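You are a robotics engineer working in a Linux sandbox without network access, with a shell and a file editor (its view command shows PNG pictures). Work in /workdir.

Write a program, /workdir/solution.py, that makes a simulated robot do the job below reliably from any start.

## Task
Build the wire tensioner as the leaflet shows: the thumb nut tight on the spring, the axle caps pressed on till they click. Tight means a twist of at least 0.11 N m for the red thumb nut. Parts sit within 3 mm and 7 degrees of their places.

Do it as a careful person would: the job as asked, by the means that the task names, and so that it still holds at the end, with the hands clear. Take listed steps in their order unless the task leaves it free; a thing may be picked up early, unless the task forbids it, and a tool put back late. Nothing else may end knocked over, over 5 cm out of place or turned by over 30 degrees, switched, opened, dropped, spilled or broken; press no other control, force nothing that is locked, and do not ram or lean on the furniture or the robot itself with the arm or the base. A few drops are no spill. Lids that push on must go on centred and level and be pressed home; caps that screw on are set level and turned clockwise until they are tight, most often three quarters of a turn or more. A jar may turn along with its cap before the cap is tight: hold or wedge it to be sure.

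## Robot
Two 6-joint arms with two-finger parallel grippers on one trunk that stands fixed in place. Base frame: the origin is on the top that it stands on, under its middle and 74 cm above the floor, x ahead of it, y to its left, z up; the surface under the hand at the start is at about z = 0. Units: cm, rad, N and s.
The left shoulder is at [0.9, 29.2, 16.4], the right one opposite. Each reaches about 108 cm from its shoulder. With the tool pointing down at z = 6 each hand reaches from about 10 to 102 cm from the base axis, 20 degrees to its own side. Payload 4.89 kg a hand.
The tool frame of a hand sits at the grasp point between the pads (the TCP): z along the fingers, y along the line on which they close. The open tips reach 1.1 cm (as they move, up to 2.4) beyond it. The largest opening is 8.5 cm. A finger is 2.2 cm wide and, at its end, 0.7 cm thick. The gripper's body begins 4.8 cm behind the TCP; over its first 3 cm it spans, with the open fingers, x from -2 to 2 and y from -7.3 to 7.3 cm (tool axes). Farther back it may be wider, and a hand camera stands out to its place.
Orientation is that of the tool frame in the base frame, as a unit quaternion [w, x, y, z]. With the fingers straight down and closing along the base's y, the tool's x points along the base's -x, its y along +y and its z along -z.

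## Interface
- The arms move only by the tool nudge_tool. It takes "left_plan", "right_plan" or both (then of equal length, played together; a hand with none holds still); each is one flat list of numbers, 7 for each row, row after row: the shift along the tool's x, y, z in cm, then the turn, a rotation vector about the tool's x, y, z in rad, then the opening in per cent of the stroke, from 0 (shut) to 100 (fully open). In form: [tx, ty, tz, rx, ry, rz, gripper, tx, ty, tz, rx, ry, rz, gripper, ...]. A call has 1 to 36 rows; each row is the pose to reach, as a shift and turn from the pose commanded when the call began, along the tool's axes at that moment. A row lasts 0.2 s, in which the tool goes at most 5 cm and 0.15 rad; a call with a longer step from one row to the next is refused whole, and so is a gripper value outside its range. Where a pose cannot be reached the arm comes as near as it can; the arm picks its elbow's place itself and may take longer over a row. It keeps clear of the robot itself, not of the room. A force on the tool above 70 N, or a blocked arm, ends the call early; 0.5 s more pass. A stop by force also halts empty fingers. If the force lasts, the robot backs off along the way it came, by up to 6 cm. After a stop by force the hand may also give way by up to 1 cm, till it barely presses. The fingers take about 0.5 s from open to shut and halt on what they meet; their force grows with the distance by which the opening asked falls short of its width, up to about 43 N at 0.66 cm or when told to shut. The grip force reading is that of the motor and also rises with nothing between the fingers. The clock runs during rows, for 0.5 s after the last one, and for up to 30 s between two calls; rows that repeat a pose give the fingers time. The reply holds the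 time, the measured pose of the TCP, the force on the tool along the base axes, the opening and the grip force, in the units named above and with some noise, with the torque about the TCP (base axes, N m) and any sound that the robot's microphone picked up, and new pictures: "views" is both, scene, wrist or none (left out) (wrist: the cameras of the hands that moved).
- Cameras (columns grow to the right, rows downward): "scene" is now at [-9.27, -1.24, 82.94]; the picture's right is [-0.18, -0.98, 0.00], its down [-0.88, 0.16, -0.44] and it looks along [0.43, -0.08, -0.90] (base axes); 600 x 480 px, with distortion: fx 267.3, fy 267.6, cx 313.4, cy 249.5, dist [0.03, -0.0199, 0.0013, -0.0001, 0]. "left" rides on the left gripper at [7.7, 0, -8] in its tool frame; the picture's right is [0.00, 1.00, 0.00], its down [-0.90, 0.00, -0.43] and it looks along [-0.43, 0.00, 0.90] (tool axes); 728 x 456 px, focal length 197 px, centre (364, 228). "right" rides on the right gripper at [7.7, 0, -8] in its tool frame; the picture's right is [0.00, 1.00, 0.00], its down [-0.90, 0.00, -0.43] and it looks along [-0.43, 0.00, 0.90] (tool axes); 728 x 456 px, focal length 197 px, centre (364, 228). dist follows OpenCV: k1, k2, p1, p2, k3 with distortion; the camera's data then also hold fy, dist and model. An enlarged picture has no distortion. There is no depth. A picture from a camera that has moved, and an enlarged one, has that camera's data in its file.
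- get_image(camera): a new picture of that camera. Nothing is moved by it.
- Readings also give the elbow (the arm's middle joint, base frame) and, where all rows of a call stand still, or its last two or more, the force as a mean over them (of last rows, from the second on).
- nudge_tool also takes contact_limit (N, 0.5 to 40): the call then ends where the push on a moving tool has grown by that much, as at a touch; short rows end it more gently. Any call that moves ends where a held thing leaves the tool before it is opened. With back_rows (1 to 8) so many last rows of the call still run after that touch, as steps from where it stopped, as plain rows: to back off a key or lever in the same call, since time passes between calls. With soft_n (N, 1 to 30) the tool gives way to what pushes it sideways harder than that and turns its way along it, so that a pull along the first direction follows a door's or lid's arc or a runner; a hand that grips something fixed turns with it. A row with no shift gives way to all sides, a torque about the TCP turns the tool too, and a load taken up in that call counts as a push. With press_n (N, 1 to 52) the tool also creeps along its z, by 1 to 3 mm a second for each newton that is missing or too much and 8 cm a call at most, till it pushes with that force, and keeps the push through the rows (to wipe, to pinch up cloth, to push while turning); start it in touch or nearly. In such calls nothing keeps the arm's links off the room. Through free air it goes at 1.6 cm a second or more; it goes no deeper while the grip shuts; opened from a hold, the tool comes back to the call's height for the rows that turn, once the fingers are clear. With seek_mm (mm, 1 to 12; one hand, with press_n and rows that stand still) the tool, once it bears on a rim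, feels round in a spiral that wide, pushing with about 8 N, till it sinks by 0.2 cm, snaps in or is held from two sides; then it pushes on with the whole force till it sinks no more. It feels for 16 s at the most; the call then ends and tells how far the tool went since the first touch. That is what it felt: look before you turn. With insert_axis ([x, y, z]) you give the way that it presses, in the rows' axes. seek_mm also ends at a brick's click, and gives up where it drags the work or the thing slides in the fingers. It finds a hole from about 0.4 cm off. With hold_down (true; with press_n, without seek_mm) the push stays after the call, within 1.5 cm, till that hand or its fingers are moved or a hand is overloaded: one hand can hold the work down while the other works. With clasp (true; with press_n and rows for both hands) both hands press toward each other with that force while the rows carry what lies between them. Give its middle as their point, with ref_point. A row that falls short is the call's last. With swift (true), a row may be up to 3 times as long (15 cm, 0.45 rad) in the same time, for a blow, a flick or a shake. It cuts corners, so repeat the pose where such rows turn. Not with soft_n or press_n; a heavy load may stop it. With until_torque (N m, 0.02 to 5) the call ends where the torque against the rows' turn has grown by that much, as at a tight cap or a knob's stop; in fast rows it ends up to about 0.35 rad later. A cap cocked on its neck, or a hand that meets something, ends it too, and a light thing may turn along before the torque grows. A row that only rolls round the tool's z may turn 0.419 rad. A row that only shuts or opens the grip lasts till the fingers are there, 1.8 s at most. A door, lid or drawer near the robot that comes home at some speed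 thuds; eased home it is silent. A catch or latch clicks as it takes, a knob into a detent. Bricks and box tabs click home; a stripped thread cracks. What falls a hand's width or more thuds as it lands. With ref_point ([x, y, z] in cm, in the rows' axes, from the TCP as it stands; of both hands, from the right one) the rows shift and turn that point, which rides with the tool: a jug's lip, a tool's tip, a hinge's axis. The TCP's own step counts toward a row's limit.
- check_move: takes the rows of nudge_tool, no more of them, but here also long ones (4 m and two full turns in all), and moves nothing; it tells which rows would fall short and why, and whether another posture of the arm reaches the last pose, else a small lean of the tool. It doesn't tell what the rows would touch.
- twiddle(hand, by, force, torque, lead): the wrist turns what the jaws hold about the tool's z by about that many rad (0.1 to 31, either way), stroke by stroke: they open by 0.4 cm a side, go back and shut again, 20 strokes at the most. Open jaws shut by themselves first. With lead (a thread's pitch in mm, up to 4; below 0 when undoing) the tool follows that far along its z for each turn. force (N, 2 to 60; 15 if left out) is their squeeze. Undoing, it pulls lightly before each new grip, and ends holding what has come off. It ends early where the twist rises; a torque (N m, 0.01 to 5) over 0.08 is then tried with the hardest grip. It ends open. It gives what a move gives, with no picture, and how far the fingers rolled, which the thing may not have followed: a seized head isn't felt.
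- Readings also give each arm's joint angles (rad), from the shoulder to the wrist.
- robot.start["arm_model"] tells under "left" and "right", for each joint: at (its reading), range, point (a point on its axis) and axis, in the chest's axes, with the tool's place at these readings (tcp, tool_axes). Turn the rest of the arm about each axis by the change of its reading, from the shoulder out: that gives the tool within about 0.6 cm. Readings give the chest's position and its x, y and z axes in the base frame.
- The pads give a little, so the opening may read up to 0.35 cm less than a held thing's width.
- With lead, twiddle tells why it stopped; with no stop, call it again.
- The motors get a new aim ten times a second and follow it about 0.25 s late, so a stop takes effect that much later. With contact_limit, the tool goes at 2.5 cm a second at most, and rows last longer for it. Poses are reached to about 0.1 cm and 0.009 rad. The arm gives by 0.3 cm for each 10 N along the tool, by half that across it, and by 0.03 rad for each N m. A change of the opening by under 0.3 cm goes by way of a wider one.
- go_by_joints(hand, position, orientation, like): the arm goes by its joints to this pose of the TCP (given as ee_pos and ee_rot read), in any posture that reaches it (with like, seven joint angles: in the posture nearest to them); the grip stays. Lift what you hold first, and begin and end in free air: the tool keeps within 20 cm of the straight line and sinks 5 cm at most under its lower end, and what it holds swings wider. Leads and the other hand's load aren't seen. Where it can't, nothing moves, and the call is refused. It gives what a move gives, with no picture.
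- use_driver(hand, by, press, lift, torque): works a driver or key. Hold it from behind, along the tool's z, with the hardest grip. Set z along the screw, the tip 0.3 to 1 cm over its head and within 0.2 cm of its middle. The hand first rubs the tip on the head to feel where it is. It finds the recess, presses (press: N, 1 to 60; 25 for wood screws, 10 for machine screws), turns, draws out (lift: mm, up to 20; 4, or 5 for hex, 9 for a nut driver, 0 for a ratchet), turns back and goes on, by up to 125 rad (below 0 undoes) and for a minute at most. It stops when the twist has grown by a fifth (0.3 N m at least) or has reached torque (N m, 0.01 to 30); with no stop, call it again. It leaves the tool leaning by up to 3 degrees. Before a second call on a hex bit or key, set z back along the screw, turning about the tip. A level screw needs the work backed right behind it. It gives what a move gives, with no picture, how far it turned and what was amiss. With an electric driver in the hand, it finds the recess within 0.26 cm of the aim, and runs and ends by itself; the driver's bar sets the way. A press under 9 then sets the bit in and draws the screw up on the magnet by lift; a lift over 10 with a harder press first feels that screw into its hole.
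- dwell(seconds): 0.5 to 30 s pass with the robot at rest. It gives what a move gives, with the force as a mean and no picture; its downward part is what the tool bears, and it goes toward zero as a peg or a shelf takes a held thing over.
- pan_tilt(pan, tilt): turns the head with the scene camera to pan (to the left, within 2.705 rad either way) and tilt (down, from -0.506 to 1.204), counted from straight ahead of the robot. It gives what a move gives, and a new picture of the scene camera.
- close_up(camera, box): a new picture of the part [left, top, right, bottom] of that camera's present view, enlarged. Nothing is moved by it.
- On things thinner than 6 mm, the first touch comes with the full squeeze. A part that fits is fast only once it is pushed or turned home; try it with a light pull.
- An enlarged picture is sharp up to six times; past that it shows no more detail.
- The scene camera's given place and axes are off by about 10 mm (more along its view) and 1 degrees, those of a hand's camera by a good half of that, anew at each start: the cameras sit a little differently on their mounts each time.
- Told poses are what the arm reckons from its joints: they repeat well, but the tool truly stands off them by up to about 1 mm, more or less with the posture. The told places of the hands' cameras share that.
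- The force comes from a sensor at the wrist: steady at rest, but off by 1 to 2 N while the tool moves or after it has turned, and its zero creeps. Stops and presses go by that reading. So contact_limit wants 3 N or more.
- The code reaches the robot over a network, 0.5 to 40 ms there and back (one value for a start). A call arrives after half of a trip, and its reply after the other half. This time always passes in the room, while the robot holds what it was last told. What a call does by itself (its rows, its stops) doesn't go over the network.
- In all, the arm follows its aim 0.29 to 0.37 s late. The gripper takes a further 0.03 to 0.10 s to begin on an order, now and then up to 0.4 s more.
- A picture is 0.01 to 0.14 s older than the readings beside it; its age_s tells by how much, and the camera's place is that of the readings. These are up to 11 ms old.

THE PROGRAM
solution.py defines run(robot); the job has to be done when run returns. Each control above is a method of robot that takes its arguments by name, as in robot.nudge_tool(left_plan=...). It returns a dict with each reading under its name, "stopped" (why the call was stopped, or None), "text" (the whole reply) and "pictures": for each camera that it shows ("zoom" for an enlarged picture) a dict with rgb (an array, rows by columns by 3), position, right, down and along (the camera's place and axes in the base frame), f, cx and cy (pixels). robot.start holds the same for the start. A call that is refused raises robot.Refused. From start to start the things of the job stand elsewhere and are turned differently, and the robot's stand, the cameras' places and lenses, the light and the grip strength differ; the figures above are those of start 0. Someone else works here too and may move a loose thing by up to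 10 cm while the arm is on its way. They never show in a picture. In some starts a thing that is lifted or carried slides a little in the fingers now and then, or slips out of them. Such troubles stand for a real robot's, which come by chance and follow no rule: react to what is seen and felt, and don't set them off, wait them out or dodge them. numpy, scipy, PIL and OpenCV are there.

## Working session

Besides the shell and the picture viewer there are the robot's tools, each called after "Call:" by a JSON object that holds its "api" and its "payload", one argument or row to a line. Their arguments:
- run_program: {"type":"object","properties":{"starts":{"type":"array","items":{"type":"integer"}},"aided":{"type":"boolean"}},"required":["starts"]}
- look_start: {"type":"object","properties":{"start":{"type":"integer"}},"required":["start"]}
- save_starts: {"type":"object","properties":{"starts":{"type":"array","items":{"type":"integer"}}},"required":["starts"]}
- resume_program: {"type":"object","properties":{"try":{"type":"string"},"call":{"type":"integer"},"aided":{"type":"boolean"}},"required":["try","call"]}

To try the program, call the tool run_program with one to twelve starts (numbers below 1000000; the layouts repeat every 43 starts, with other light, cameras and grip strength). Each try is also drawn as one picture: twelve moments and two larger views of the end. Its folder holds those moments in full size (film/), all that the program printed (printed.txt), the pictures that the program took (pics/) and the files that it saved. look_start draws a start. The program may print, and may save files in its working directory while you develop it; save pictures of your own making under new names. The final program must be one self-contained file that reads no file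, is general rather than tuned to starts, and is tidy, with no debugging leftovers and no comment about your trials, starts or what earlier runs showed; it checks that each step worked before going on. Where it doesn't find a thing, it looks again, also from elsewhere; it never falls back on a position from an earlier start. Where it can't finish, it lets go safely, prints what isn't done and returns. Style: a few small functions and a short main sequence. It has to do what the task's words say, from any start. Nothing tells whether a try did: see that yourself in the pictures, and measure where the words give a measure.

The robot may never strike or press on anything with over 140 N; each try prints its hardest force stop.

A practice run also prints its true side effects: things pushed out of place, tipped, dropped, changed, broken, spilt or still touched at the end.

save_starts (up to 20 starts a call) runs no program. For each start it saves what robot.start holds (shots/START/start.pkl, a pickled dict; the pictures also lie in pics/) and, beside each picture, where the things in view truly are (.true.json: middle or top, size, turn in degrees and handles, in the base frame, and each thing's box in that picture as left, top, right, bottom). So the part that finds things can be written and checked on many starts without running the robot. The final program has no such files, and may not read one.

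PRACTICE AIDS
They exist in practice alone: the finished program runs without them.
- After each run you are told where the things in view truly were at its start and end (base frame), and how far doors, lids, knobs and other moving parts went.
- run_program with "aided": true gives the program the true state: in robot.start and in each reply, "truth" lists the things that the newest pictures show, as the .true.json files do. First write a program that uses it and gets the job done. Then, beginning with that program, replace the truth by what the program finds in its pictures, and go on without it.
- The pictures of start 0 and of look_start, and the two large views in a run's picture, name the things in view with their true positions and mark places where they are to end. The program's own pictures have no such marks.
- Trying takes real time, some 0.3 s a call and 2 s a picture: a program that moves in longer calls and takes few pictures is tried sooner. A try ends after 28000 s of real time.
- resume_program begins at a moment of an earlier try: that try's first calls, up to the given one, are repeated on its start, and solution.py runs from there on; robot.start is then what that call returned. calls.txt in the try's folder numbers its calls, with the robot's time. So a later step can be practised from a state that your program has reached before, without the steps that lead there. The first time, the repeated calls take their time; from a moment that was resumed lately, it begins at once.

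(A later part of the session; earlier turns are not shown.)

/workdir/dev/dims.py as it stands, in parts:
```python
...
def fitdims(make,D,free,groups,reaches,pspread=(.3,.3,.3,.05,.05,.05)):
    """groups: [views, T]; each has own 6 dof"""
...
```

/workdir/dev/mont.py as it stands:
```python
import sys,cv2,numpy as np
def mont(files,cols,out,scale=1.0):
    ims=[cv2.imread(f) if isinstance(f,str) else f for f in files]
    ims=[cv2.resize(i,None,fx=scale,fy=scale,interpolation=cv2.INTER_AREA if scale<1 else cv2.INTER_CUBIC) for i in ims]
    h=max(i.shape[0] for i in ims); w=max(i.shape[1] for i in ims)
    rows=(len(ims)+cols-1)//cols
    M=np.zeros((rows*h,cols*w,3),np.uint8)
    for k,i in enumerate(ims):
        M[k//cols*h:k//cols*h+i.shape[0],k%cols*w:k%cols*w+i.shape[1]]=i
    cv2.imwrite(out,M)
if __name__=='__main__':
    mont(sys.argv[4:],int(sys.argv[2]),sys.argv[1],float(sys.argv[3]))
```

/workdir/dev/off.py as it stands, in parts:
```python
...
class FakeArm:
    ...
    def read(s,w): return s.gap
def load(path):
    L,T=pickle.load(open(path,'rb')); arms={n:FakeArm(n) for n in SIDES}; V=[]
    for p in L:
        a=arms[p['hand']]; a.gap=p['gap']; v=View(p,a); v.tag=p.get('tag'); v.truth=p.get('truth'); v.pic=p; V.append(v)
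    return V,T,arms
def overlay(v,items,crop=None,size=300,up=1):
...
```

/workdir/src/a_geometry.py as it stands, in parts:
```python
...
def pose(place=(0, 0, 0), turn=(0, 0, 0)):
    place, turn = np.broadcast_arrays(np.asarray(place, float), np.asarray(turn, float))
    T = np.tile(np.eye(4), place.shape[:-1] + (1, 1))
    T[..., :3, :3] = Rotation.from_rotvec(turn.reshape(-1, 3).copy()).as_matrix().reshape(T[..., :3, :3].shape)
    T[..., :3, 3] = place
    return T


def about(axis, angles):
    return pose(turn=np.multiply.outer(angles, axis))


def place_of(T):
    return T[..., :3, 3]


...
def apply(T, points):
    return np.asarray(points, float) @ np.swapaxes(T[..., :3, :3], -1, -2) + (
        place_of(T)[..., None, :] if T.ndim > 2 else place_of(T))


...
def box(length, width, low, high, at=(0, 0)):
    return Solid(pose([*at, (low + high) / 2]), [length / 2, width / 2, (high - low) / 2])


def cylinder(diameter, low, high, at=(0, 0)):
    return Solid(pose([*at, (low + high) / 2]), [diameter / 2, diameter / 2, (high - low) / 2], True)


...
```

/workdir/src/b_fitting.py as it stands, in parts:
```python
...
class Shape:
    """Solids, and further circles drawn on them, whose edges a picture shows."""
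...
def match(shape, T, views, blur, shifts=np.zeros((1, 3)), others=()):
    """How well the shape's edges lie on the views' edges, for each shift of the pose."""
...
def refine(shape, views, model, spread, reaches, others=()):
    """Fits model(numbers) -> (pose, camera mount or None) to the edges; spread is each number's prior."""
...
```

```bash
cd /workdir; cut -c1-420 runs/008_start3/log.txt
```

```text
plate [27.085 -1.027  0.   ] -1.5728979638363287 [0.517]
===== 25 wire guide {'name': 'wire guide', 'centre': [40.2, -31.6, 1.8], 'size': [1.0, 2.0, 3.6], 'yaw': 29.0, 'tilt': 0, 'foot_top_z': [0.0, 3.6]}
fit [ 40.193 -31.629   1.8  ] 1.4901161193847656e-08 [0.248]
at grasp z 4.42 F [-0.5  0.9  0.9] T [-0.12 -0.04  0.01] gap 3.58 gf 0
gripped z 4.44 F [-1.3  0.5  1.4] T [-0.06 -0.15 -0.03] gap 1.98 gf 24
lifted z 13.98 F [-0.3  0.4  0.1] T [-0.05  0.   -0.02] gap 1.98 gf 24
inhand [-0.027 -0.042  2.64 ] [-0.018  0.035  2.658] [ 0.004  0.011 -0.001] [0.432]
hover z 7.97 F [-2.2  1.3  2.7] T [-0.22 -0.2  -0.06] gap 1.98 gf 24 err [ 0.07  -0.009  0.012]
   STOP 47 nudge_tool stopped in row 6 (right hand): the force on the tool changed by as much as was asked; the commanded pose now lies on the row's line, as far along as t
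down stopped in row 6 (right hand): the force on the tool changed by as much as was asked; the commanded pose now lies on the row's line, as far along as the tool got z 7.28 F [-0.3 -0.6  0.4] T [0.05 0.08 0.  ] gap 1.98 gf 24 bottom 2.82 xy [-0.03   0.031] ["stopped in row 6 (right hand): the force on the tool changed by as much as was asked; the commanded pose now lies on the row's line, as far along as the tool go
   STOP 49 nudge_tool stopped in row 3 (right hand): it sank and bears again, or is held from two sides; the commanded pose is now the measured one
seek stopped in row 3 (right hand): it sank and bears again, or is held from two sides; the commanded pose is now the measured one z 6.03 F [ 0.5 -0.1  0.8] T [0.01 0.13 0.  ] gap 1.98 gf 24 bottom 1.57 xy [-0.12   0.001] t: 85.2
left_ee_pos: [-12.03, 23.64, 70.96]
left_ee_rot: [0.001, 0.783, 0.622, 0.001]
left_force: [-2.5, -1.8, 1.6]
left_mean force: [-2.42, -1.72, 1.92]
left_ft_torque: [0.25, -0.35, 0.03]
left_finger_gap: 8.51
left_grip_force: 0.0
left_joint angles: [1.803, -0.065, 0.0, 0.449, 0.386, 1.574, 0.005]
left_elbow: [5.91, 44.81, 58.81]
right_ee_pos: [24.59, 5.54, 6.03]
right_ee_rot: [-0.003, 0.709, -0.705, 0.0]
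right_force: [0.5, -0.1, 0.8]
right_mean force: [-1.15, -1.63, 5.17]
right_ft_torque: [0.01, 0.13, 0.0]
right_finger_gap: 1.98
right_grip_force: 23.9
right_joint angles: [0.932, 0.262, 0.0, 2.079, 2.344, 1.573, -0.642]
right_elbow: [12.0, -32.8, 57.49]
right joints allow a turn about the tool's z of: [3.665, -2.269]
the right tool went since the first touch: [-0.06, -0.02, -1.2]
chest position: [-0.0, 0.01, 16.39]
chest axes: [[1.0, 0.0, 0.0], [0.0, 1.0, 0.0], [0.0, 0.0, 1.0]]
head pan, tilt: [0.049, 1.148]
stopped in row 3 (right hand): it sank and bears again, or is held from two sides; the commanded pose is now the measured one
   STOP 50 nudge_tool stopped in row 3 (right hand): the force on the tool changed by as much as was asked; the commanded pose now lies on the row's line, as far along as t
down2 stopped in row 3 (right hand): the force on the tool changed by as much as was asked; the commanded pose now lies on the row's line, as far along as the tool got z 6.03 F [-0.1  0.3  0.1] T [-0.03  0.01  0.  ] gap 1.98 gf 24 bottom 1.57 ["stopped in row 3 (right hand): the force on the tool changed by as much as was asked; the commanded pose now lies on the row's line, as far along as the tool got"]
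open z 6.03 F [-0.5  0.1  0. ] T [-0.02 -0.07  0.01] gap 3.20 gf 0 []
===== 54 felt pad {'name': 'felt pad', 'centre': [12.8, 30.7, 0.5], 'size': [3.4, 3.4, 0.9], 'yaw': -158.0, 'tilt': 0, 'foot_top_z': [0.0, 0.9]}
fit [12.907 30.66   0.5  ] 2.580956827951785e-08 [0.528]
at grasp z 13.71 F [ 0.2 -1.1 -2.5] T [ 0.11 -0.08  0.06] gap 4.99 gf 0
gripped z 13.70 F [ 0.2 -0.8 -2.5] T [ 0.12 -0.06  0.05] gap 0.00 gf 20
lifted z 14.00 F [ 0.6 -0.3 -3.5] T [ 0.03 -0.01  0.03] gap 0.00 gf 19
inhand [ 0.072 -0.004 13.2  ] [ 0.238 -0.044 13.185] [ 0.002 -0.008  0.   ] [0.022]
hover z 22.42 F [ 0.4 -0.6 -3.3] T [ 0.09 -0.07  0.03] gap 0.00 gf 19 err [ 0.039 -0.037 -0.004]
down None z 15.29 F [ 0.1 -0.4 -0.2] T [0.06 0.01 0.  ] gap 0.00 gf 20 bottom 1.67 xy [-0.001 -0.037] []
open z 15.29 F [ 0.2 -0.3  0.2] T [0.06 0.02 0.01] gap 4.61 gf 0 []
===== 82 felt pad {'name': 'felt pad', 'centre': [24.0, 12.2, 1.3], 'size': [3.4, 3.4, 0.9], 'yaw': -123.0, 'tilt': 0, 'foot_top_z': [0.8, 1.7]}
fit [24.052 12.172  1.3  ] 1.4901161193847656e-08 [0.383]
at grasp z 3.36 F [-0.6  0.4  0.4] T [-0.04 -0.07 -0.01] gap 4.99 gf 0
gripped z 3.36 F [-0.5  0.7  0.5] T [-0.08 -0.03 -0.03] gap 3.36 gf 24
lifted z 13.98 F [-0.8  0.5 -0.4] T [-0.04 -0.08 -0.03] gap 3.36 gf 24
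inhand [-0.019  0.053  2.06 ] [0.087 0.009 2.079] [ 0.001  0.047 -0.   ] [0.45]
hover z 11.32 F [ 0.  -0.2 -0.7] T [ 0.03 -0.01 -0.01] gap 3.36 gf 23 err [ 0.033  0.009 -0.   ]
   STOP 104 nudge_tool stopped in row 6 (right hand): the force on the tool changed by as much as was asked; the commanded pose now lies on the row's line, as far along as t
down stopped in row 6 (right hand): the force on the tool changed by as much as was asked; the commanded pose now lies on the row's line, as far along as the tool got z 10.63 F [-0.1  0.1  0.2] T [0.   0.06 0.01] gap 3.36 gf 24 bottom 8.11 xy [-0.037 -0.021] ["stopped in row 6 (right hand): the force on the tool changed by as much as was asked; the commanded pose now lies on the row's line, as far along as the tool g
   STOP 106 nudge_tool stopped in row 3 (right hand): it sank and bears again, or is held from two sides; the commanded pose is now the measured one
seek stopped in row 3 (right hand): it sank and bears again, or is held from two sides; the commanded pose is now the measured one z 4.69 F [ 0.2 -0.3  1.5] T [0.05 0.04 0.03] gap 3.36 gf 24 bottom 2.17 xy [-0.177 -0.081] t: 158.9
left_ee_pos: [-12.03, 23.64, 70.96]
left_ee_rot: [0.001, 0.783, 0.622, 0.001]
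left_force: [-2.6, -1.7, 1.9]
left_mean force: [-2.8, -1.96, 1.73]
left_ft_torque: [0.22, -0.39, 0.03]
left_finger_gap: 8.51
left_grip_force: 0.0
left_joint angles: [1.803, -0.065, 0.0, 0.449, 0.386, 1.574, 0.005]
left_elbow: [5.91, 44.81, 58.81]
right_ee_pos: [28.31, 1.89, 4.69]
right_ee_rot: [0.02, 0.002, 1.0, -0.002]
right_force: [0.2, -0.3, 1.5]
right_mean force: [-0.42, 0.37, 2.49]
right_ft_torque: [0.05, 0.04, 0.03]
right_finger_gap: 3.36
right_grip_force: 24.0
right_joint angles: [0.841, 0.251, 0.0, 2.15, 2.424, 1.602, 0.843]
right_elbow: [12.5, -33.69, 57.6]
right joints allow a turn about the tool's z of: [2.094, -3.84]
the right tool went since the first touch: [-0.12, -0.07, -5.9]
chest position: [-0.0, 0.01, 16.39]
chest axes: [[1.0, 0.0, 0.0], [0.0, 1.0, 0.0], [0.0, 0.0, 1.0]]
head pan, tilt: [0.049, 1.148]
stopped in row 3 (right hand): it sank and bears again, or is held from two sides; the commanded pose is now the measured one
down2 None z 5.09 F [-0.2  0.8 -0.6] T [-0.12 -0.03 -0.06] gap 3.36 gf 24 bottom 2.57 []
open z 5.09 F [-0.2  0.8 -0.7] T [-0.13 -0.05 -0.05] gap 4.67 gf 0 []
===== 111 pressure disc {'name': 'pressure disc', 'centre': [18.1, -5.5, 0.6], 'size': [3.6, 3.6, 1.2], 'yaw': 4.0, 'tilt': 0, 'foot_top_z': [0.0, 1.2]}
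fit [18.198 -5.573  0.6  ] 0.0 [0.512]
at grasp z 2.81 F [-1.1  1.6  1.3] T [-0.24 -0.13 -0.02] gap 3.55 gf 0
gripped z 2.81 F [-0.7  1.1  1.3] T [-0.18 -0.08 -0.04] gap 1.95 gf 24
lifted z 13.98 F [-1.6  0.7 -0.3] T [-0.11 -0.21 -0.08] gap 1.95 gf 24
inhand [-0.021 -0.023  2.21 ] [ 0.094 -0.018  2.202] [ 0.002 -0.003 -0.   ] [0.465]
hover z 11.58 F [-0.9  0.7 -0.8] T [-0.12 -0.15 -0.02] gap 1.95 gf 24 err [ 0.022  0.054 -0.021]
   STOP 133 nudge_tool stopped in row 6 (right hand): the force on the tool changed by as much as was asked; the commanded pose now lies on the row's line, as far along as t
down stopped in row 6 (right hand): the force on the tool changed by as much as was asked; the commanded pose now lies on the row's line, as far along as the tool got z 10.91 F [ 0.5 -0.6 -0.4] T [ 0.08  0.06 -0.01] gap 1.95 gf 24 bottom 8.11 xy [0.002 0.044] ["stopped in row 6 (right hand): the force on the tool changed by as much as was asked; the commanded pose now lies on the row's line, as far along as the tool 
   STOP 135 nudge_tool stopped in row 3 (right hand): it sank and bears again, or is held from two sides; the commanded pose is now the measured one
seek stopped in row 3 (right hand): it sank and bears again, or is held from two sides; the commanded pose is now the measured one z 5.88 F [ 0.4 -0.4  1.5] T [ 0.07  0.16 -0.01] gap 1.95 gf 24 bottom 3.08 xy [-0.178  0.004] t: 196.9
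left_ee_pos: [-12.03, 23.64, 70.96]
left_ee_rot: [0.001, 0.783, 0.622, 0.001]
left_force: [-2.5, -1.9, 1.3]
left_mean force: [-2.58, -1.93, 1.3]
left_ft_torque: [0.25, -0.35, 0.03]
left_finger_gap: 8.51
left_grip_force: 0.0
left_joint angles: [1.803, -0.065, 0.0, 0.449, 0.386, 1.574, 0.005]
left_elbow: [5.91, 44.81, 58.81]
right_ee_pos: [28.42, 1.99, 5.88]
right_ee_rot: [-0.002, 0.003, 1.0, -0.001]
right_force: [0.4, -0.4, 1.5]
right_mean force: [-0.25, -0.41, 1.73]
right_ft_torque: [0.07, 0.16, -0.01]
right_finger_gap: 1.95
right_grip_force: 24.1
right_joint angles: [0.824, 0.232, 0.0, 2.121, 2.349, 1.569, 0.829]
right_elbow: [12.12, -34.3, 57.8]
right joints allow a turn about the tool's z of: [2.094, -3.84]
the right tool went since the first touch: [-0.14, 0.0, -4.97]
chest position: [-0.0, 0.01, 16.39]
chest axes: [[1.0, 0.0, 0.0], [0.0, 1.0, 0.0], [0.0, 0.0, 1.0]]
head pan, tilt: [0.049, 1.148]
stopped in row 3 (right hand): it sank and bears again, or is held from two sides; the commanded pose is now the measured one
down2 None z 6.29 F [ 0.5  0.1 -1.2] T [-0.03  0.1  -0.03] gap 1.95 gf 24 bottom 3.49 []
open z 6.29 F [ 0.5  0.  -0.6] T [-0.02  0.09 -0.02] gap 3.20 gf 0 []
===== 140 brake spring {'name': 'brake spring', 'centre': [31.7, 35.3, 0.9], 'size': [1.4, 1.4, 1.8], 'yaw': -99.0, 'tilt': 0, 'foot_top_z': [0.0, 1.8]}
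fit [31.777 35.244  0.9  ] 0.0 [0.399]
at grasp z 2.67 F [-0.7  0.7  0.8] T [-0.1  -0.05  0.  ] gap 3.01 gf 0
gripped z 2.66 F [-0.6  0.7  0.9] T [-0.11 -0.03  0.01] gap 1.34 gf 24
lifted z 14.00 F [0.  0.8 0. ] T [-0.14  0.07 -0.02] gap 1.34 gf 24
inhand [0.053 0.018 1.76 ] [0.1   0.041 1.75 ] [-0.001 -0.022  0.   ] [0.338]
hover z 11.41 F [ 0.3  0.4 -0.8] T [-0.07  0.04  0.04] gap 1.34 gf 24 err [-0.034 -0.003 -0.013]
down None z 7.28 F [ 0.1 -0.4 -0.2] T [ 0.08  0.03 -0.02] gap 1.34 gf 23 bottom 4.66 xy [-0.004 -0.033] []
open z 7.28 F [-0.2 -0.7  0. ] T [ 0.09 -0.01 -0.02] gap 2.53 gf 0 []
===== 168 red thumb nut {'name': 'red thumb nut', 'centre': [36.2, 18.7, 1.2], 'size': [2.4, 2.4, 1.3], 'yaw': 106.0, 'tilt': 30, 'foot_top_z': [-0.2, 2.5]}
fit [36.266 18.716  1.06 ] 0.53128541071776 [0.648]
at grasp z 2.96 F [ 1.2 -0.2 -1.6] T [0.06 0.32 0.02] gap 3.90 gf 0
gripped z 2.97 F [ 1.2 -0.5 -1.8] T [ 0.07  0.33 -0.02] gap 2.40 gf 24
lifted z 14.02 F [ 1.2 -0.3 -2.1] T [ 0.09  0.31 -0.02] gap 2.40 gf 24
inhand [0.008 0.067 2.216] [0.188 0.009 2.226] [ 0.002  0.034 -0.001] [0.592]
hover z 11.60 F [ 0.1  0.2 -0.1] T [-0.04  0.03 -0.04] gap 2.40 gf 24 err [ 0.033  0.043 -0.056]
   STOP 190 nudge_tool stopped in row 7 (right hand): the force on the tool changed by as much as was asked; the commanded pose now lies on the row's line, as far along as t
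down stopped in row 7 (right hand): the force on the tool changed by as much as was asked; the commanded pose now lies on the row's line, as far along as the tool got z 10.66 F [-1.3  0.2 -0.2] T [-0.08 -0.19  0.01] gap 2.40 gf 24 bottom 7.80 xy [-0.107 -0.017] ["stopped in row 7 (right hand): the force on the tool changed by as much as was asked; the commanded pose now lies on the row's line, as far along as the too
open z 10.97 F [-0.7 -0.4  0.1] T [ 0.06 -0.12  0.  ] gap 3.58 gf 0 []
twiddle z 10.51 F [ 1.6 -0.8 -4.3] T [0.09 0.1  0.07] gap 3.58 gf 0 t: 330.4
left_ee_pos: [-12.03, 23.64, 70.96]
left_ee_rot: [0.001, 0.783, 0.622, 0.001]
left_force: [-2.9, -1.8, 1.1]
left_mean force: [-2.91, -1.89, 1.25]
left_ft_torque: [0.24, -0.42, 0.04]
left_finger_gap: 8.51
left_grip_force: 0.1
left_joint angles: [1.803, -0.065, 0.0, 0.449, 0.386, 1.574, 0.005]
left_elbow: [5.91, 44.81, 58.81]
right_ee_pos: [28.4, 1.98, 10.51]
right_ee_rot: [0.002, 0.771, 0.637, -0.006]
right_force: [1.6, -0.8, -4.3]
right_mean force: [1.51, -0.89, -4.01]
right_ft_torque: [0.09, 0.1, 0.07]
right_finger_gap: 3.58
right_grip_force: 0.1
right_joint angles: [0.826, 0.154, 0.0, 2.063, 2.204, 1.574, 2.585]
right_elbow: [9.9, -36.79, 58.41]
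chest position: [-0.0, 0.01, 16.39]
twiddle z 10.25 F [ 1.9 -1.2 -4.2] T [0.16 0.18 0.07] gap 3.55 gf 0 t: 389.8
left_ee_pos: [-12.03, 23.64, 70.96]
left_ee_rot: [0.001, 0.783, 0.622, 0.001]
left_force: [-2.9, -1.8, 1.1]
left_mean force: [-2.94, -1.85, 1.44]
left_ft_torque: [0.25, -0.42, 0.03]
left_finger_gap: 8.51
left_grip_force: 0.0
left_joint angles: [1.803, -0.065, 0.0, 0.449, 0.386, 1.574, 0.005]
left_elbow: [5.91, 44.81, 58.81]
right_ee_pos: [28.4, 1.99, 10.25]
right_ee_rot: [-0.004, 0.771, 0.637, -0.006]
right_force: [1.9, -1.2, -4.2]
right_mean force: [1.57, -1.38, -4.46]
right_ft_torque: [0.16, 0.18, 0.07]
right_finger_gap: 3.55
right_grip_force: 0.1
right_joint angles: [0.82, 0.155, 0.0, 2.068, 2.213, 1.562, 2.581]
right_elbow: [10.0, -36.69, 58.41]
chest position: [-0.0, 0.01, 16.3
   STOP 202 twiddle the twist at the wrist rose to the torque asked for
twiddle z 10.14 F [-0.3  1.   0.8] T [-0.16  0.02 -0.02] gap 3.55 gf 0 t: 423.3
left_ee_pos: [-12.03, 23.64, 70.96]
left_ee_rot: [0.001, 0.783, 0.622, 0.001]
left_force: [-2.8, -1.8, 0.8]
left_mean force: [-2.73, -1.66, 1.14]
left_ft_torque: [0.24, -0.41, 0.02]
left_finger_gap: 8.51
left_grip_force: 0.1
left_joint angles: [1.803, -0.065, 0.0, 0.449, 0.386, 1.574, 0.005]
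left_elbow: [5.91, 44.81, 58.81]
right_ee_pos: [28.36, 1.94, 10.14]
right_ee_rot: [-0.008, -0.398, 0.917, 0.0]
right_force: [-0.3, 1.0, 0.8]
right_mean force: [-0.33, 1.13, 0.6]
right_ft_torque: [-0.16, 0.02, -0.02]
right_finger_gap: 3.55
right_grip_force: 0.0
right_joint angles: [0.822, 0.157, 0.0, 2.07, 2.213, 1.564, 0.002]
right_elbow: [10.0, -36.69, 58.41]
chest position: [-0.0, 0.01, 16.39]
===== 205 large wire pulley {'name': 'large wire pulley', 'centre': [16.3, 1.9, 0.6], 'size': [4.4, 4.4, 1.2], 'yaw': 156.0, 'tilt': 0, 'foot_top_z': [0.0, 1.2]}
fit [16.28   1.877  0.6  ] 0.0 [0.018]
at grasp z 2.88 F [-4.1  0.5 13.4] T [0.36 0.2  0.09] gap 6.21 gf 4
gripped z 2.44 F [-0.8  0.2  0.7] T [-0.02 -0.07  0.01] gap 0.00 gf 18
lifted z 14.00 F [-0.5 -0.3  0.2] T [ 0.05 -0.01 -0.01] gap 0.00 gf 18
inhand [-0.008  0.06   1.84 ] [0.136 0.217 1.828] [ 0.003 -0.005  0.   ] [0.033]
hover z 7.72 F [-0.9  1.   1.3] T [-0.14 -0.05 -0.02] gap 0.00 gf 18 err [ 0.012 -0.019 -0.007]
   STOP 227 nudge_tool stopped in row 5 (right hand): the force on the tool changed by as much as was asked; the commanded pose now lies on the row's line, as far along as t
down stopped in row 5 (right hand): the force on the tool changed by as much as was asked; the commanded pose now lies on the row's line, as far along as the tool got z 7.20 F [0.  0.  1.1] T [ 0.   -0.02  0.04] gap 0.00 gf 18 bottom 4.77 xy [0.032 0.091] ["stopped in row 5 (right hand): the force on the tool changed by as much as was asked; the commanded pose now lies on the row's line, as far along as the tool got"
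seek None z 7.18 F [-3.1  1.2  7.6] T [-0.11  0.12 -0.01] gap 0.00 gf 18 bottom 4.75 xy [0.432 0.201] t: 467.9
left_ee_pos: [-12.03, 23.64, 70.95]
left_ee_rot: [0.001, 0.783, 0.622, 0.001]
left_force: [-2.5, -2.1, 1.6]
left_mean force: [-2.81, -2.05, 1.53]
left_ft_torque: [0.29, -0.34, 0.05]
left_finger_gap: 8.51
left_grip_force: 0.1
left_joint angles: [1.803, -0.065, 0.0, 0.449, 0.386, 1.574, 0.005]
left_elbow: [5.91, 44.81, 58.81]
right_ee_pos: [25.98, -3.01, 7.18]
right_ee_rot: [-0.006, -0.498, 0.867, 0.001]
right_force: [-3.1, 1.2, 7.6]
right_mean force: [-2.75, 0.42, 7.79]
right_ft_torque: [-0.11, 0.12, -0.01]
right_finger_gap: 0.0
right_grip_force: 18.5
right_joint angles: [0.784, 0.087, 0.0, 2.251, 2.33, 1.566, -0.258]
right_elbow: [8.09, -38.9, 58.69]
right joints allow a turn about the tool's z of: [3.316, -2.793]
the right tool went since the first touch: [0.4, 0.13, -0.01]
chest position: [-0.0, 0.01, 16.39]
chest axes: [[1.0, 0.0, 0.0001], [0.0, 1.0, 0.0], [-0.0001, 0.0, 1.0]]
head pan, tilt: [0.049, 1.148]
   STOP 230 nudge_tool stopped in row 3 (right hand): the force on the tool changed by as much as was asked; the commanded pose now lies on the row's line, as far along as t
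down2 stopped in row 3 (right hand): the force on the tool changed by as much as was asked; the commanded pose now lies on the row's line, as far along as the tool got z 7.19 F [-0.2 -0.5  3.3] T [0.11 0.03 0.01] gap 0.00 gf 18 bottom 4.77 ["stopped in row 3 (right hand): the force on the tool changed by as much as was asked; the commanded pose now lies on the row's line, as far along as the tool got"]
open z 7.22 F [ 0.4 -1.1  0.1] T [ 0.14  0.08 -0.01] gap 5.70 gf 0 []
===== 234 small wire pulley {'name': 'small wire pulley', 'centre': [35.4, -15.1, 1.4], 'size': [3.0, 3.0, 1.2], 'yaw': -98.0, 'tilt': 0, 'foot_top_z': [0.8, 2.0]}
fit [ 35.408 -15.13    1.4  ] 0.0 [0.503]
at grasp z 3.84 F [ 1.9 -1.6 12.5] T [-0.17 -0.05  0.02] gap 4.67 gf 3
gripped z 3.94 F [ 2.2  0.7 14.9] T [-0.02  0.02  0.08] gap 2.94 gf 24
lifted z 14.05 F [ 1.3 -0.8 -1.7] T [0.14 0.14 0.  ] gap 2.94 gf 23
inhand [0.214 0.012 2.538] [0.321 0.01  2.59 ] [ 0.002  0.001 -0.   ] [0.635]
hover z 8.50 F [-0.6 -1.1  0.8] T [ 0.14 -0.03 -0.01] gap 2.94 gf 24 err [ 0.021 -0.017  0.007]
   STOP 256 nudge_tool stopped in row 18 (right hand): the force on the tool changed by as much as was asked; the commanded pose now lies on the row's line, as far along as 
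down stopped in row 18 (right hand): the force on the tool changed by as much as was asked; the commanded pose now lies on the row's line, as far along as the tool got z 5.54 F [0.2 0.  1.5] T [-0.04  0.09  0.  ] gap 2.94 gf 24 bottom 2.35 xy [-0.099 -0.017] ["stopped in row 18 (right hand): the force on the tool changed by as much as was asked; the commanded pose now lies on the row's line, as far along as the tool 
open z 5.54 F [0.5 0.5 1.5] T [-0.09  0.1   0.  ] gap 4.29 gf 0 []
===== 261 axle cap {'name': 'axle cap', 'centre': [36.0, -19.0, 1.6], 'size': [1.4, 1.4, 1.6], 'yaw': -169.0, 'tilt': 0, 'foot_top_z': [0.8, 2.4]}
fit [ 35.876 -19.001   1.6  ] 0.0 [0.144]
at grasp z 3.48 F [ 1.7 -0.6 -1.2] T [0.1  0.17 0.02] gap 2.94 gf 0
gripped z 3.71 F [ 2.1 -1.2  4.4] T [0.11 0.05 0.01] gap 0.00 gf 14
   STOP 276 nudge_tool stopped in row 2 (right hand): the held thing left the tool; the commanded pose is now the measured one
lifted z 14.04 F [ 1.5 -0.3 -2.4] T [0.05 0.15 0.02] gap 0.00 gf 20
inhand [ 0.107 -0.033  2.11 ] [0.155 0.076 2.104] [ 0.001  0.001 -0.   ] [0.]
hover z 8.22 F [0.8 0.1 0.2] T [-0.02  0.08  0.01] gap 0.00 gf 19 err [ 0.068 -0.002  0.015]
   STOP 283 nudge_tool stopped in row 8 (right hand): the force on the tool changed by as much as was asked; the commanded pose now lies on the row's line, as far along as t
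down stopped in row 8 (right hand): the force on the tool changed by as much as was asked; the commanded pose now lies on the row's line, as far along as the tool got z 7.19 F [ 0.4  0.3 -0.4] T [-0.01  0.02  0.01] gap 0.00 gf 20 bottom 4.29 xy [0.028 0.028] ["stopped in row 8 (right hand): the force on the tool changed by as much as was asked; the commanded pose now lies on the row's line, as far along as the tool g
press 10 None z 7.18 F [-1.5 -2.4 10.9] T [-0.05  0.13  0.02] gap 0.00 gf 19 bottom 4.28 []
press 20 None z 7.18 F [-3.4 -4.9 21.6] T [-0.1   0.22  0.  ] gap 0.00 gf 20 bottom 4.28 []
press 30 None z 7.17 F [-4.9 -6.3 29.9] T [-0.18  0.29  0.02] gap 0.00 gf 20 bottom 4.27 []
press 40 None z 7.17 F [-6.7 -8.1 37.9] T [-0.22  0.27  0.01] gap 0.00 gf 14 bottom 4.27 []
open z 7.19 F [ 0.1  0.2 -0.7] T [-0.02  0.   -0.01] gap 2.59 gf 0 []
===== 292 axle cap {'name': 'axle cap', 'centre': [37.3, -5.3, 0.8], 'size': [1.4, 1.4, 1.6], 'yaw': 168.0, 'tilt': 0, 'foot_top_z': [0.0, 1.6]}
fit [37.397 -5.283  0.8  ] 0.0 [0.596]
at grasp z 2.53 F [ 0.6 -0.2 -1. ] T [0.04 0.05 0.01] gap 3.01 gf 0
gripped z 2.53 F [ 0.3  0.  -1.1] T [0.   0.   0.01] gap 1.41 gf 24
lifted z 13.98 F [ 0.2 -1.1 -2. ] T [ 0.16 -0.03 -0.03] gap 1.41 gf 24
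inhand [ 0.027 -0.024  1.73 ] [0.122 0.038 1.742] [ 0.003 -0.012  0.001] [0.493]
hover z 7.91 F [0.8 0.  0.5] T [ 0.    0.13 -0.03] gap 1.41 gf 24 err [-0.006 -0.005  0.069]
   STOP 314 nudge_tool stopped in row 7 (right hand): the force on the tool changed by as much as was asked; the commanded pose now lies on the row's line, as far along as t
down stopped in row 7 (right hand): the force on the tool changed by as much as was asked; the commanded pose now lies on the row's line, as far along as the tool got z 7.06 F [-3.1  0.1 -0.9] T [-0.04 -0.02 -0.02] gap 1.41 gf 24 bottom 4.52 xy [-0.076  0.005] ["stopped in row 7 (right hand): the force on the tool changed by as much as was asked; the commanded pose now lies on the row's line, as far along as the tool
   STOP 316 nudge_tool stopped in row 3 (right hand): it sank and bears again, or is held from two sides; the commanded pose is now the measured one
seek stopped in row 3 (right hand): it sank and bears again, or is held from two sides; the commanded pose is now the measured one z 6.16 F [-1.1 -0.5 -3.5] T [ 0.03 -0.18  0.01] gap 1.41 gf 24 bottom 3.62 xy [-0.126  0.005] t: 575.5
left_ee_pos: [-12.03, 23.64, 70.96]
left_ee_rot: [0.001, 0.783, 0.622, 0.001]
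left_force: [-3.2, -1.4, 1.8]
left_mean force: [-3.51, -1.46, 1.87]
left_ft_torque: [0.18, -0.43, 0.05]
left_finger_gap: 8.51
left_grip_force: 0.1
left_joint angles: [1.803, -0.065, 0.0, 0.449, 0.386, 1.574, 0.005]
left_elbow: [5.91, 44.81, 58.81]
right_ee_pos: [29.19, -6.49, 6.16]
right_ee_rot: [-0.002, -0.705, 0.71, -0.002]
right_force: [-1.1, -0.5, -3.5]
right_mean force: [-3.4, -0.58, 5.33]
right_ft_torque: [0.03, -0.18, 0.01]
right_finger_gap: 1.41
right_grip_force: 23.8
right_joint angles: [0.674, 0.079, 0.0, 2.302, 2.375, 1.576, -0.89]
right_elbow: [8.2, -39.39, 58.82]
right joints allow a turn about the tool's z of: [3.84, -2.094]
the right tool went since the first touch: [-0.06, -0.02, -0.11]
chest position: [-0.0, 0.01, 16.39]
chest axes: [[1.0, 0.0001, 0.0], [-0.0001, 1.0, 0.0], [0.0, 0.0, 1.0]]
head pan, tilt: [0.049, 1.148]
heard: snap
stopped in row 3 (right hand): it sank and bears again, or is held from two sides; the commanded pose is now the measured one
   STOP 317 nudge_tool stopped in row 3 (right hand): the force on the tool changed by as much as was asked; the commanded pose now lies on the row's line, as far along as t
down2 stopped in row 3 (right hand): the force on the tool changed by as much as was asked; the commanded pose now lies on the row's line, as far along as the tool got z 6.16 F [ 0.  -0.5 -0.6] T [ 0.05  0.   -0.02] gap 1.41 gf 24 bottom 3.62 ["stopped in row 3 (right hand): the force on the tool changed by as much as was asked; the commanded pose now lies on the row's line, as far along as the tool got"]
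press 10 None z 6.15 F [-3.1 -2.  11.8] T [-0.1   0.08  0.  ] gap 1.41 gf 23 bottom 3.61 []
press 20 None z 6.00 F [-3.5 -3.7 19.7] T [-0.13  0.18  0.  ] gap 1.41 gf 24 bottom 3.46 []
press 30 None z 6.00 F [-5.3 -5.3 28. ] T [-0.13  0.24  0.02] gap 1.41 gf 23 bottom 3.46 []
press 40 None z 5.99 F [-7.5 -7.6 39.5] T [-0.14  0.28  0.03] gap 1.41 gf 24 bottom 3.45 []
open z 6.00 F [ 0.3 -1.1 -1. ] T [0.18 0.03 0.03] gap 2.59 gf 0 []
```

View /workdir/runs/008_start3/film.png

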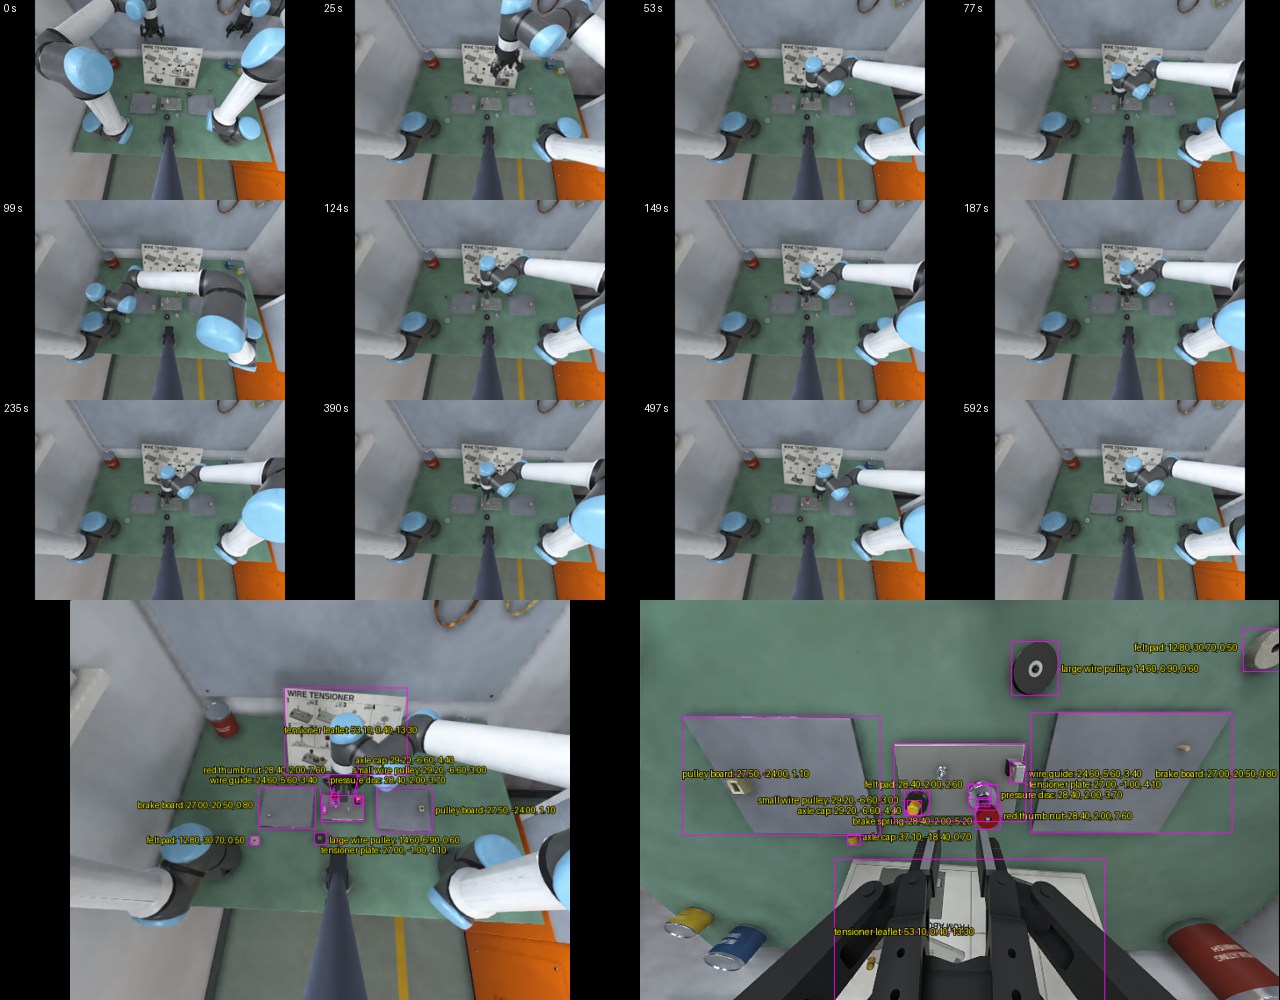

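```bash
cd /workdir; grep -n -i twiddle runs/008_start3/calls.txt | cut -c1-400; ls runs/008_start3; cat > dev/t5.py <<'E'
exec(open('/workdir/dev/off.py').read())
V,T,arms=load('runs/008_start3/log.pkl')
P=[v for v in V if v.tag and any(k in v.tag for k in('nut','hover wire','down wire','hover felt','down felt','hover axle','after axle','hover brake','open brake','end'))]
print([v.tag for v in P])
mont([cv2.cvtColor(v.rgb.astype(np.uint8),cv2.COLOR_RGB2BGR)[:,136:592] for v in P][:20],5,'dev/a.png',.57)
E
python3 dev/t5.py
```

```text
198:198 330.4 s twiddle
200:200 389.8 s twiddle
202:202 423.3 s twiddle
calls.txt
film
film.png
log.pkl
log.txt
pics
printed.txt
solution.py
['hover wire guide', 'down wire guide', 'hover felt pad', 'down felt pad', 'hover felt pad', 'down felt pad', 'hover brake spring', 'open brake spring', 'pre red thumb nut', 'grip red thumb nut', 'hover red thumb nut', 'down red thumb nut', 'open red thumb nut', 'nut0', 'nut', 'nut', 'nut', 'after red thumb nut', 'hover axle cap', 'after axle cap', 'hover axle cap', 'after axle cap', 'end']
```

View /workdir/dev/a.png

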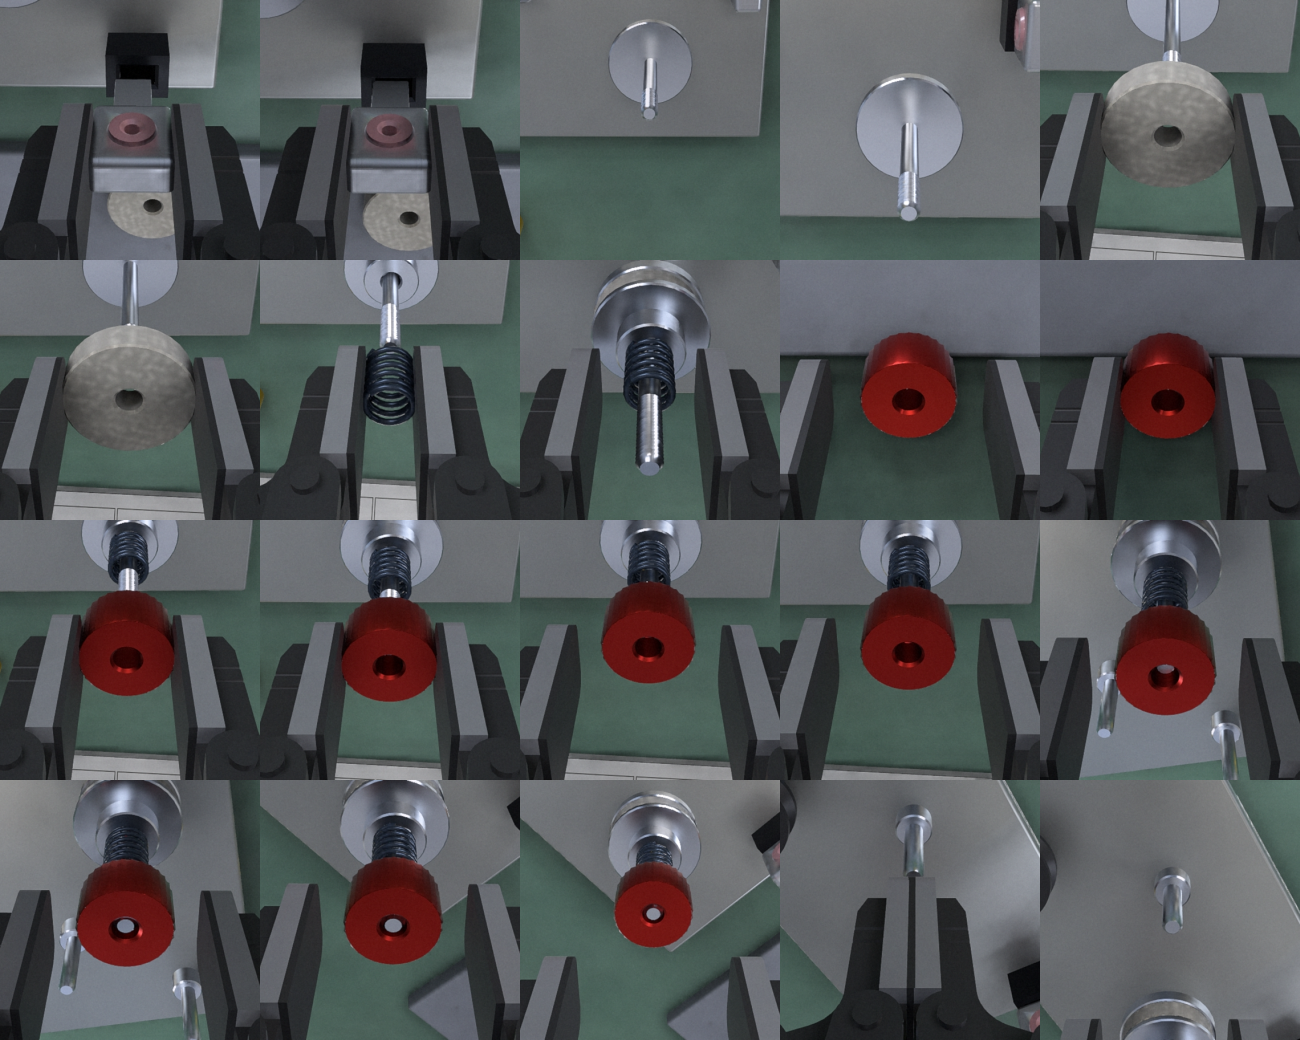

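```bash
cd /workdir; cat > dev/m6.py <<'E'
exec(open('/workdir/dev/dims.py').read())
D=dict(b=0.2,h=1.6,sx=-3.0,sy=1.4,sd=3.6,sh=2.2,pd=.52,td=.6,tz=6.3,ph=8.13,ax=2.2,ay=-1.8,bx=5.6,by=2.2,cd=1.17,ch=2.4,ad=.59,ah=4.73,kx=-6.6,ky=-2.4,kw=1.44,kl=1.85,kh=3.0,hw=.83,hl=1.25,L=16,W=10,fd=.42,fh=4.8,sf=8.2)
def make(D,sp=.1):
    d=type('d',(),D)
    S=[box(d.L,d.W,d.b,d.h),cylinder(d.sd,d.h,d.sh,(d.sx,d.sy)),cylinder(d.pd,d.sh,d.tz,(d.sx,d.sy)),cylinder(d.td,d.tz,d.ph,(d.sx,d.sy)),box(d.kw,d.kl,d.h,d.kh,(d.kx,d.ky))]
    M=[box(d.hw,d.hl,d.h+.1,d.kh,(d.kx,d.ky)),cylinder(d.fd,7,d.sf,(d.sx,d.sy))]
    for at in((d.ax,d.ay),(d.bx,d.by)): S+=[cylinder(d.cd,d.h,d.ch,at),cylinder(d.ad,d.ch,d.ah,at)]; M+=[cylinder(d.fd,d.ah-.3,d.fh,at)]
    return (S,),dict(marks=M,spacing=sp)
V,T,arms=load('runs/007_start11/log.pkl')
P=[v for v in V if v.tag in('plate','plate2') and v.arm.name=='left']
arms['left'].mount=pickle.load(open('dev/cal2.pkl','rb'))[11,'left']
T0=pose([27,4,0],-np.pi/2*Z); m0=arms['left'].mount
for it in range(3):
    def model(n): return pose([n[0],n[1],n[9]])@T0@about(Z,n[2]), m0@pose(n[3:6],n[6:9])
    a,k=make(D); Tp,arms['left'].mount=refine(Shape(*a,**k),P,model,[1,1,.1,1,1,1,.02,.02,.02,1],[.3,.2,.1,.1,.05,.05]); print(place_of(Tp),place_of(arms['left'].mount),match(Shape(*a,**k),Tp,P,.03))
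    G=[[P,Tp]]
    D=fitdims(make,D,[k for k in D if k not in('sx','sy','sf')],G,[.15,.1,.1,.07,.07,.05,.05,.04]); print(D,place_of(G[0][1]))
a,k=make(D); sh=Shape(*a,**k); Tp=G[0][1]
mont([overlay(P[i],[(sh,Tp)],(apply(Tp,c),r),430) for i,c,r in((11,[-8,-5,1],1.5),(11,[8,-5,1],1.5),(16,[-8,0,1],1.5),(6,[0,-5,1],1.5),(12,[-3,1.4,2],2.3),(15,[-6.6,-2.4,2.3],1.6))],3,'dev/a.png')
E
time python3 dev/m6.py
```

```text
[27.02  4.04 -0.05] [ 0.378  0.643 -1.516] [0.498]
{'b': 0.141, 'h': 1.518, 'sx': -3.0, 'sy': 1.4, 'sd': 3.593, 'sh': 2.101, 'pd': 0.536, 'td': 0.591, 'tz': 6.228, 'ph': 8.058, 'ax': 2.207, 'ay': -1.815, 'bx': 5.617, 'by': 2.205, 'cd': 1.168, 'ch': 2.275, 'ad': 0.578, 'ah': 4.726, 'kx': -6.622, 'ky': -2.424, 'kw': 1.442, 'kl': 1.84, 'kh': 2.985, 'hw': 0.83, 'hl': 1.254, 'L': 15.969, 'W': 9.97, 'fd': 0.418, 'fh': 4.817, 'sf': 8.2} [27.021  4.038  0.048]
[27.02   4.039  0.021] [ 0.359  0.613 -1.494] [0.528]
{'b': 0.137, 'h': 1.514, 'sx': -3.0, 'sy': 1.4, 'sd': 3.591, 'sh': 2.092, 'pd': 0.546, 'td': 0.593, 'tz': 6.223, 'ph': 8.068, 'ax': 2.211, 'ay': -1.813, 'bx': 5.62, 'by': 2.206, 'cd': 1.172, 'ch': 2.268, 'ad': 0.579, 'ah': 4.721, 'kx': -6.62, 'ky': -2.423, 'kw': 1.442, 'kl': 1.842, 'kh': 2.979, 'hw': 0.834, 'hl': 1.253, 'L': 15.957, 'W': 9.963, 'fd': 0.413, 'fh': 4.807, 'sf': 8.2} [27.021  4.038  0.03 ]
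[27.018  4.042  0.025] [ 0.353  0.608 -1.488] [0.529]
{'b': 0.138, 'h': 1.516, 'sx': -3.0, 'sy': 1.4, 'sd': 3.592, 'sh': 2.092, 'pd': 0.548, 'td': 0.594, 'tz': 6.223, 'ph': 8.067, 'ax': 2.211, 'ay': -1.812, 'bx': 5.62, 'by': 2.207, 'cd': 1.173, 'ch': 2.269, 'ad': 0.579, 'ah': 4.719, 'kx': -6.618, 'ky': -2.421, 'kw': 1.442, 'kl': 1.843, 'kh': 2.98, 'hw': 0.835, 'hl': 1.252, 'L': 15.951, 'W': 9.96, 'fd': 0.412, 'fh': 4.806, 'sf': 8.2} [27.021  4.039  0.027]
real	0m21.977s
user	0m34.389s
sys	0m0.854s
```

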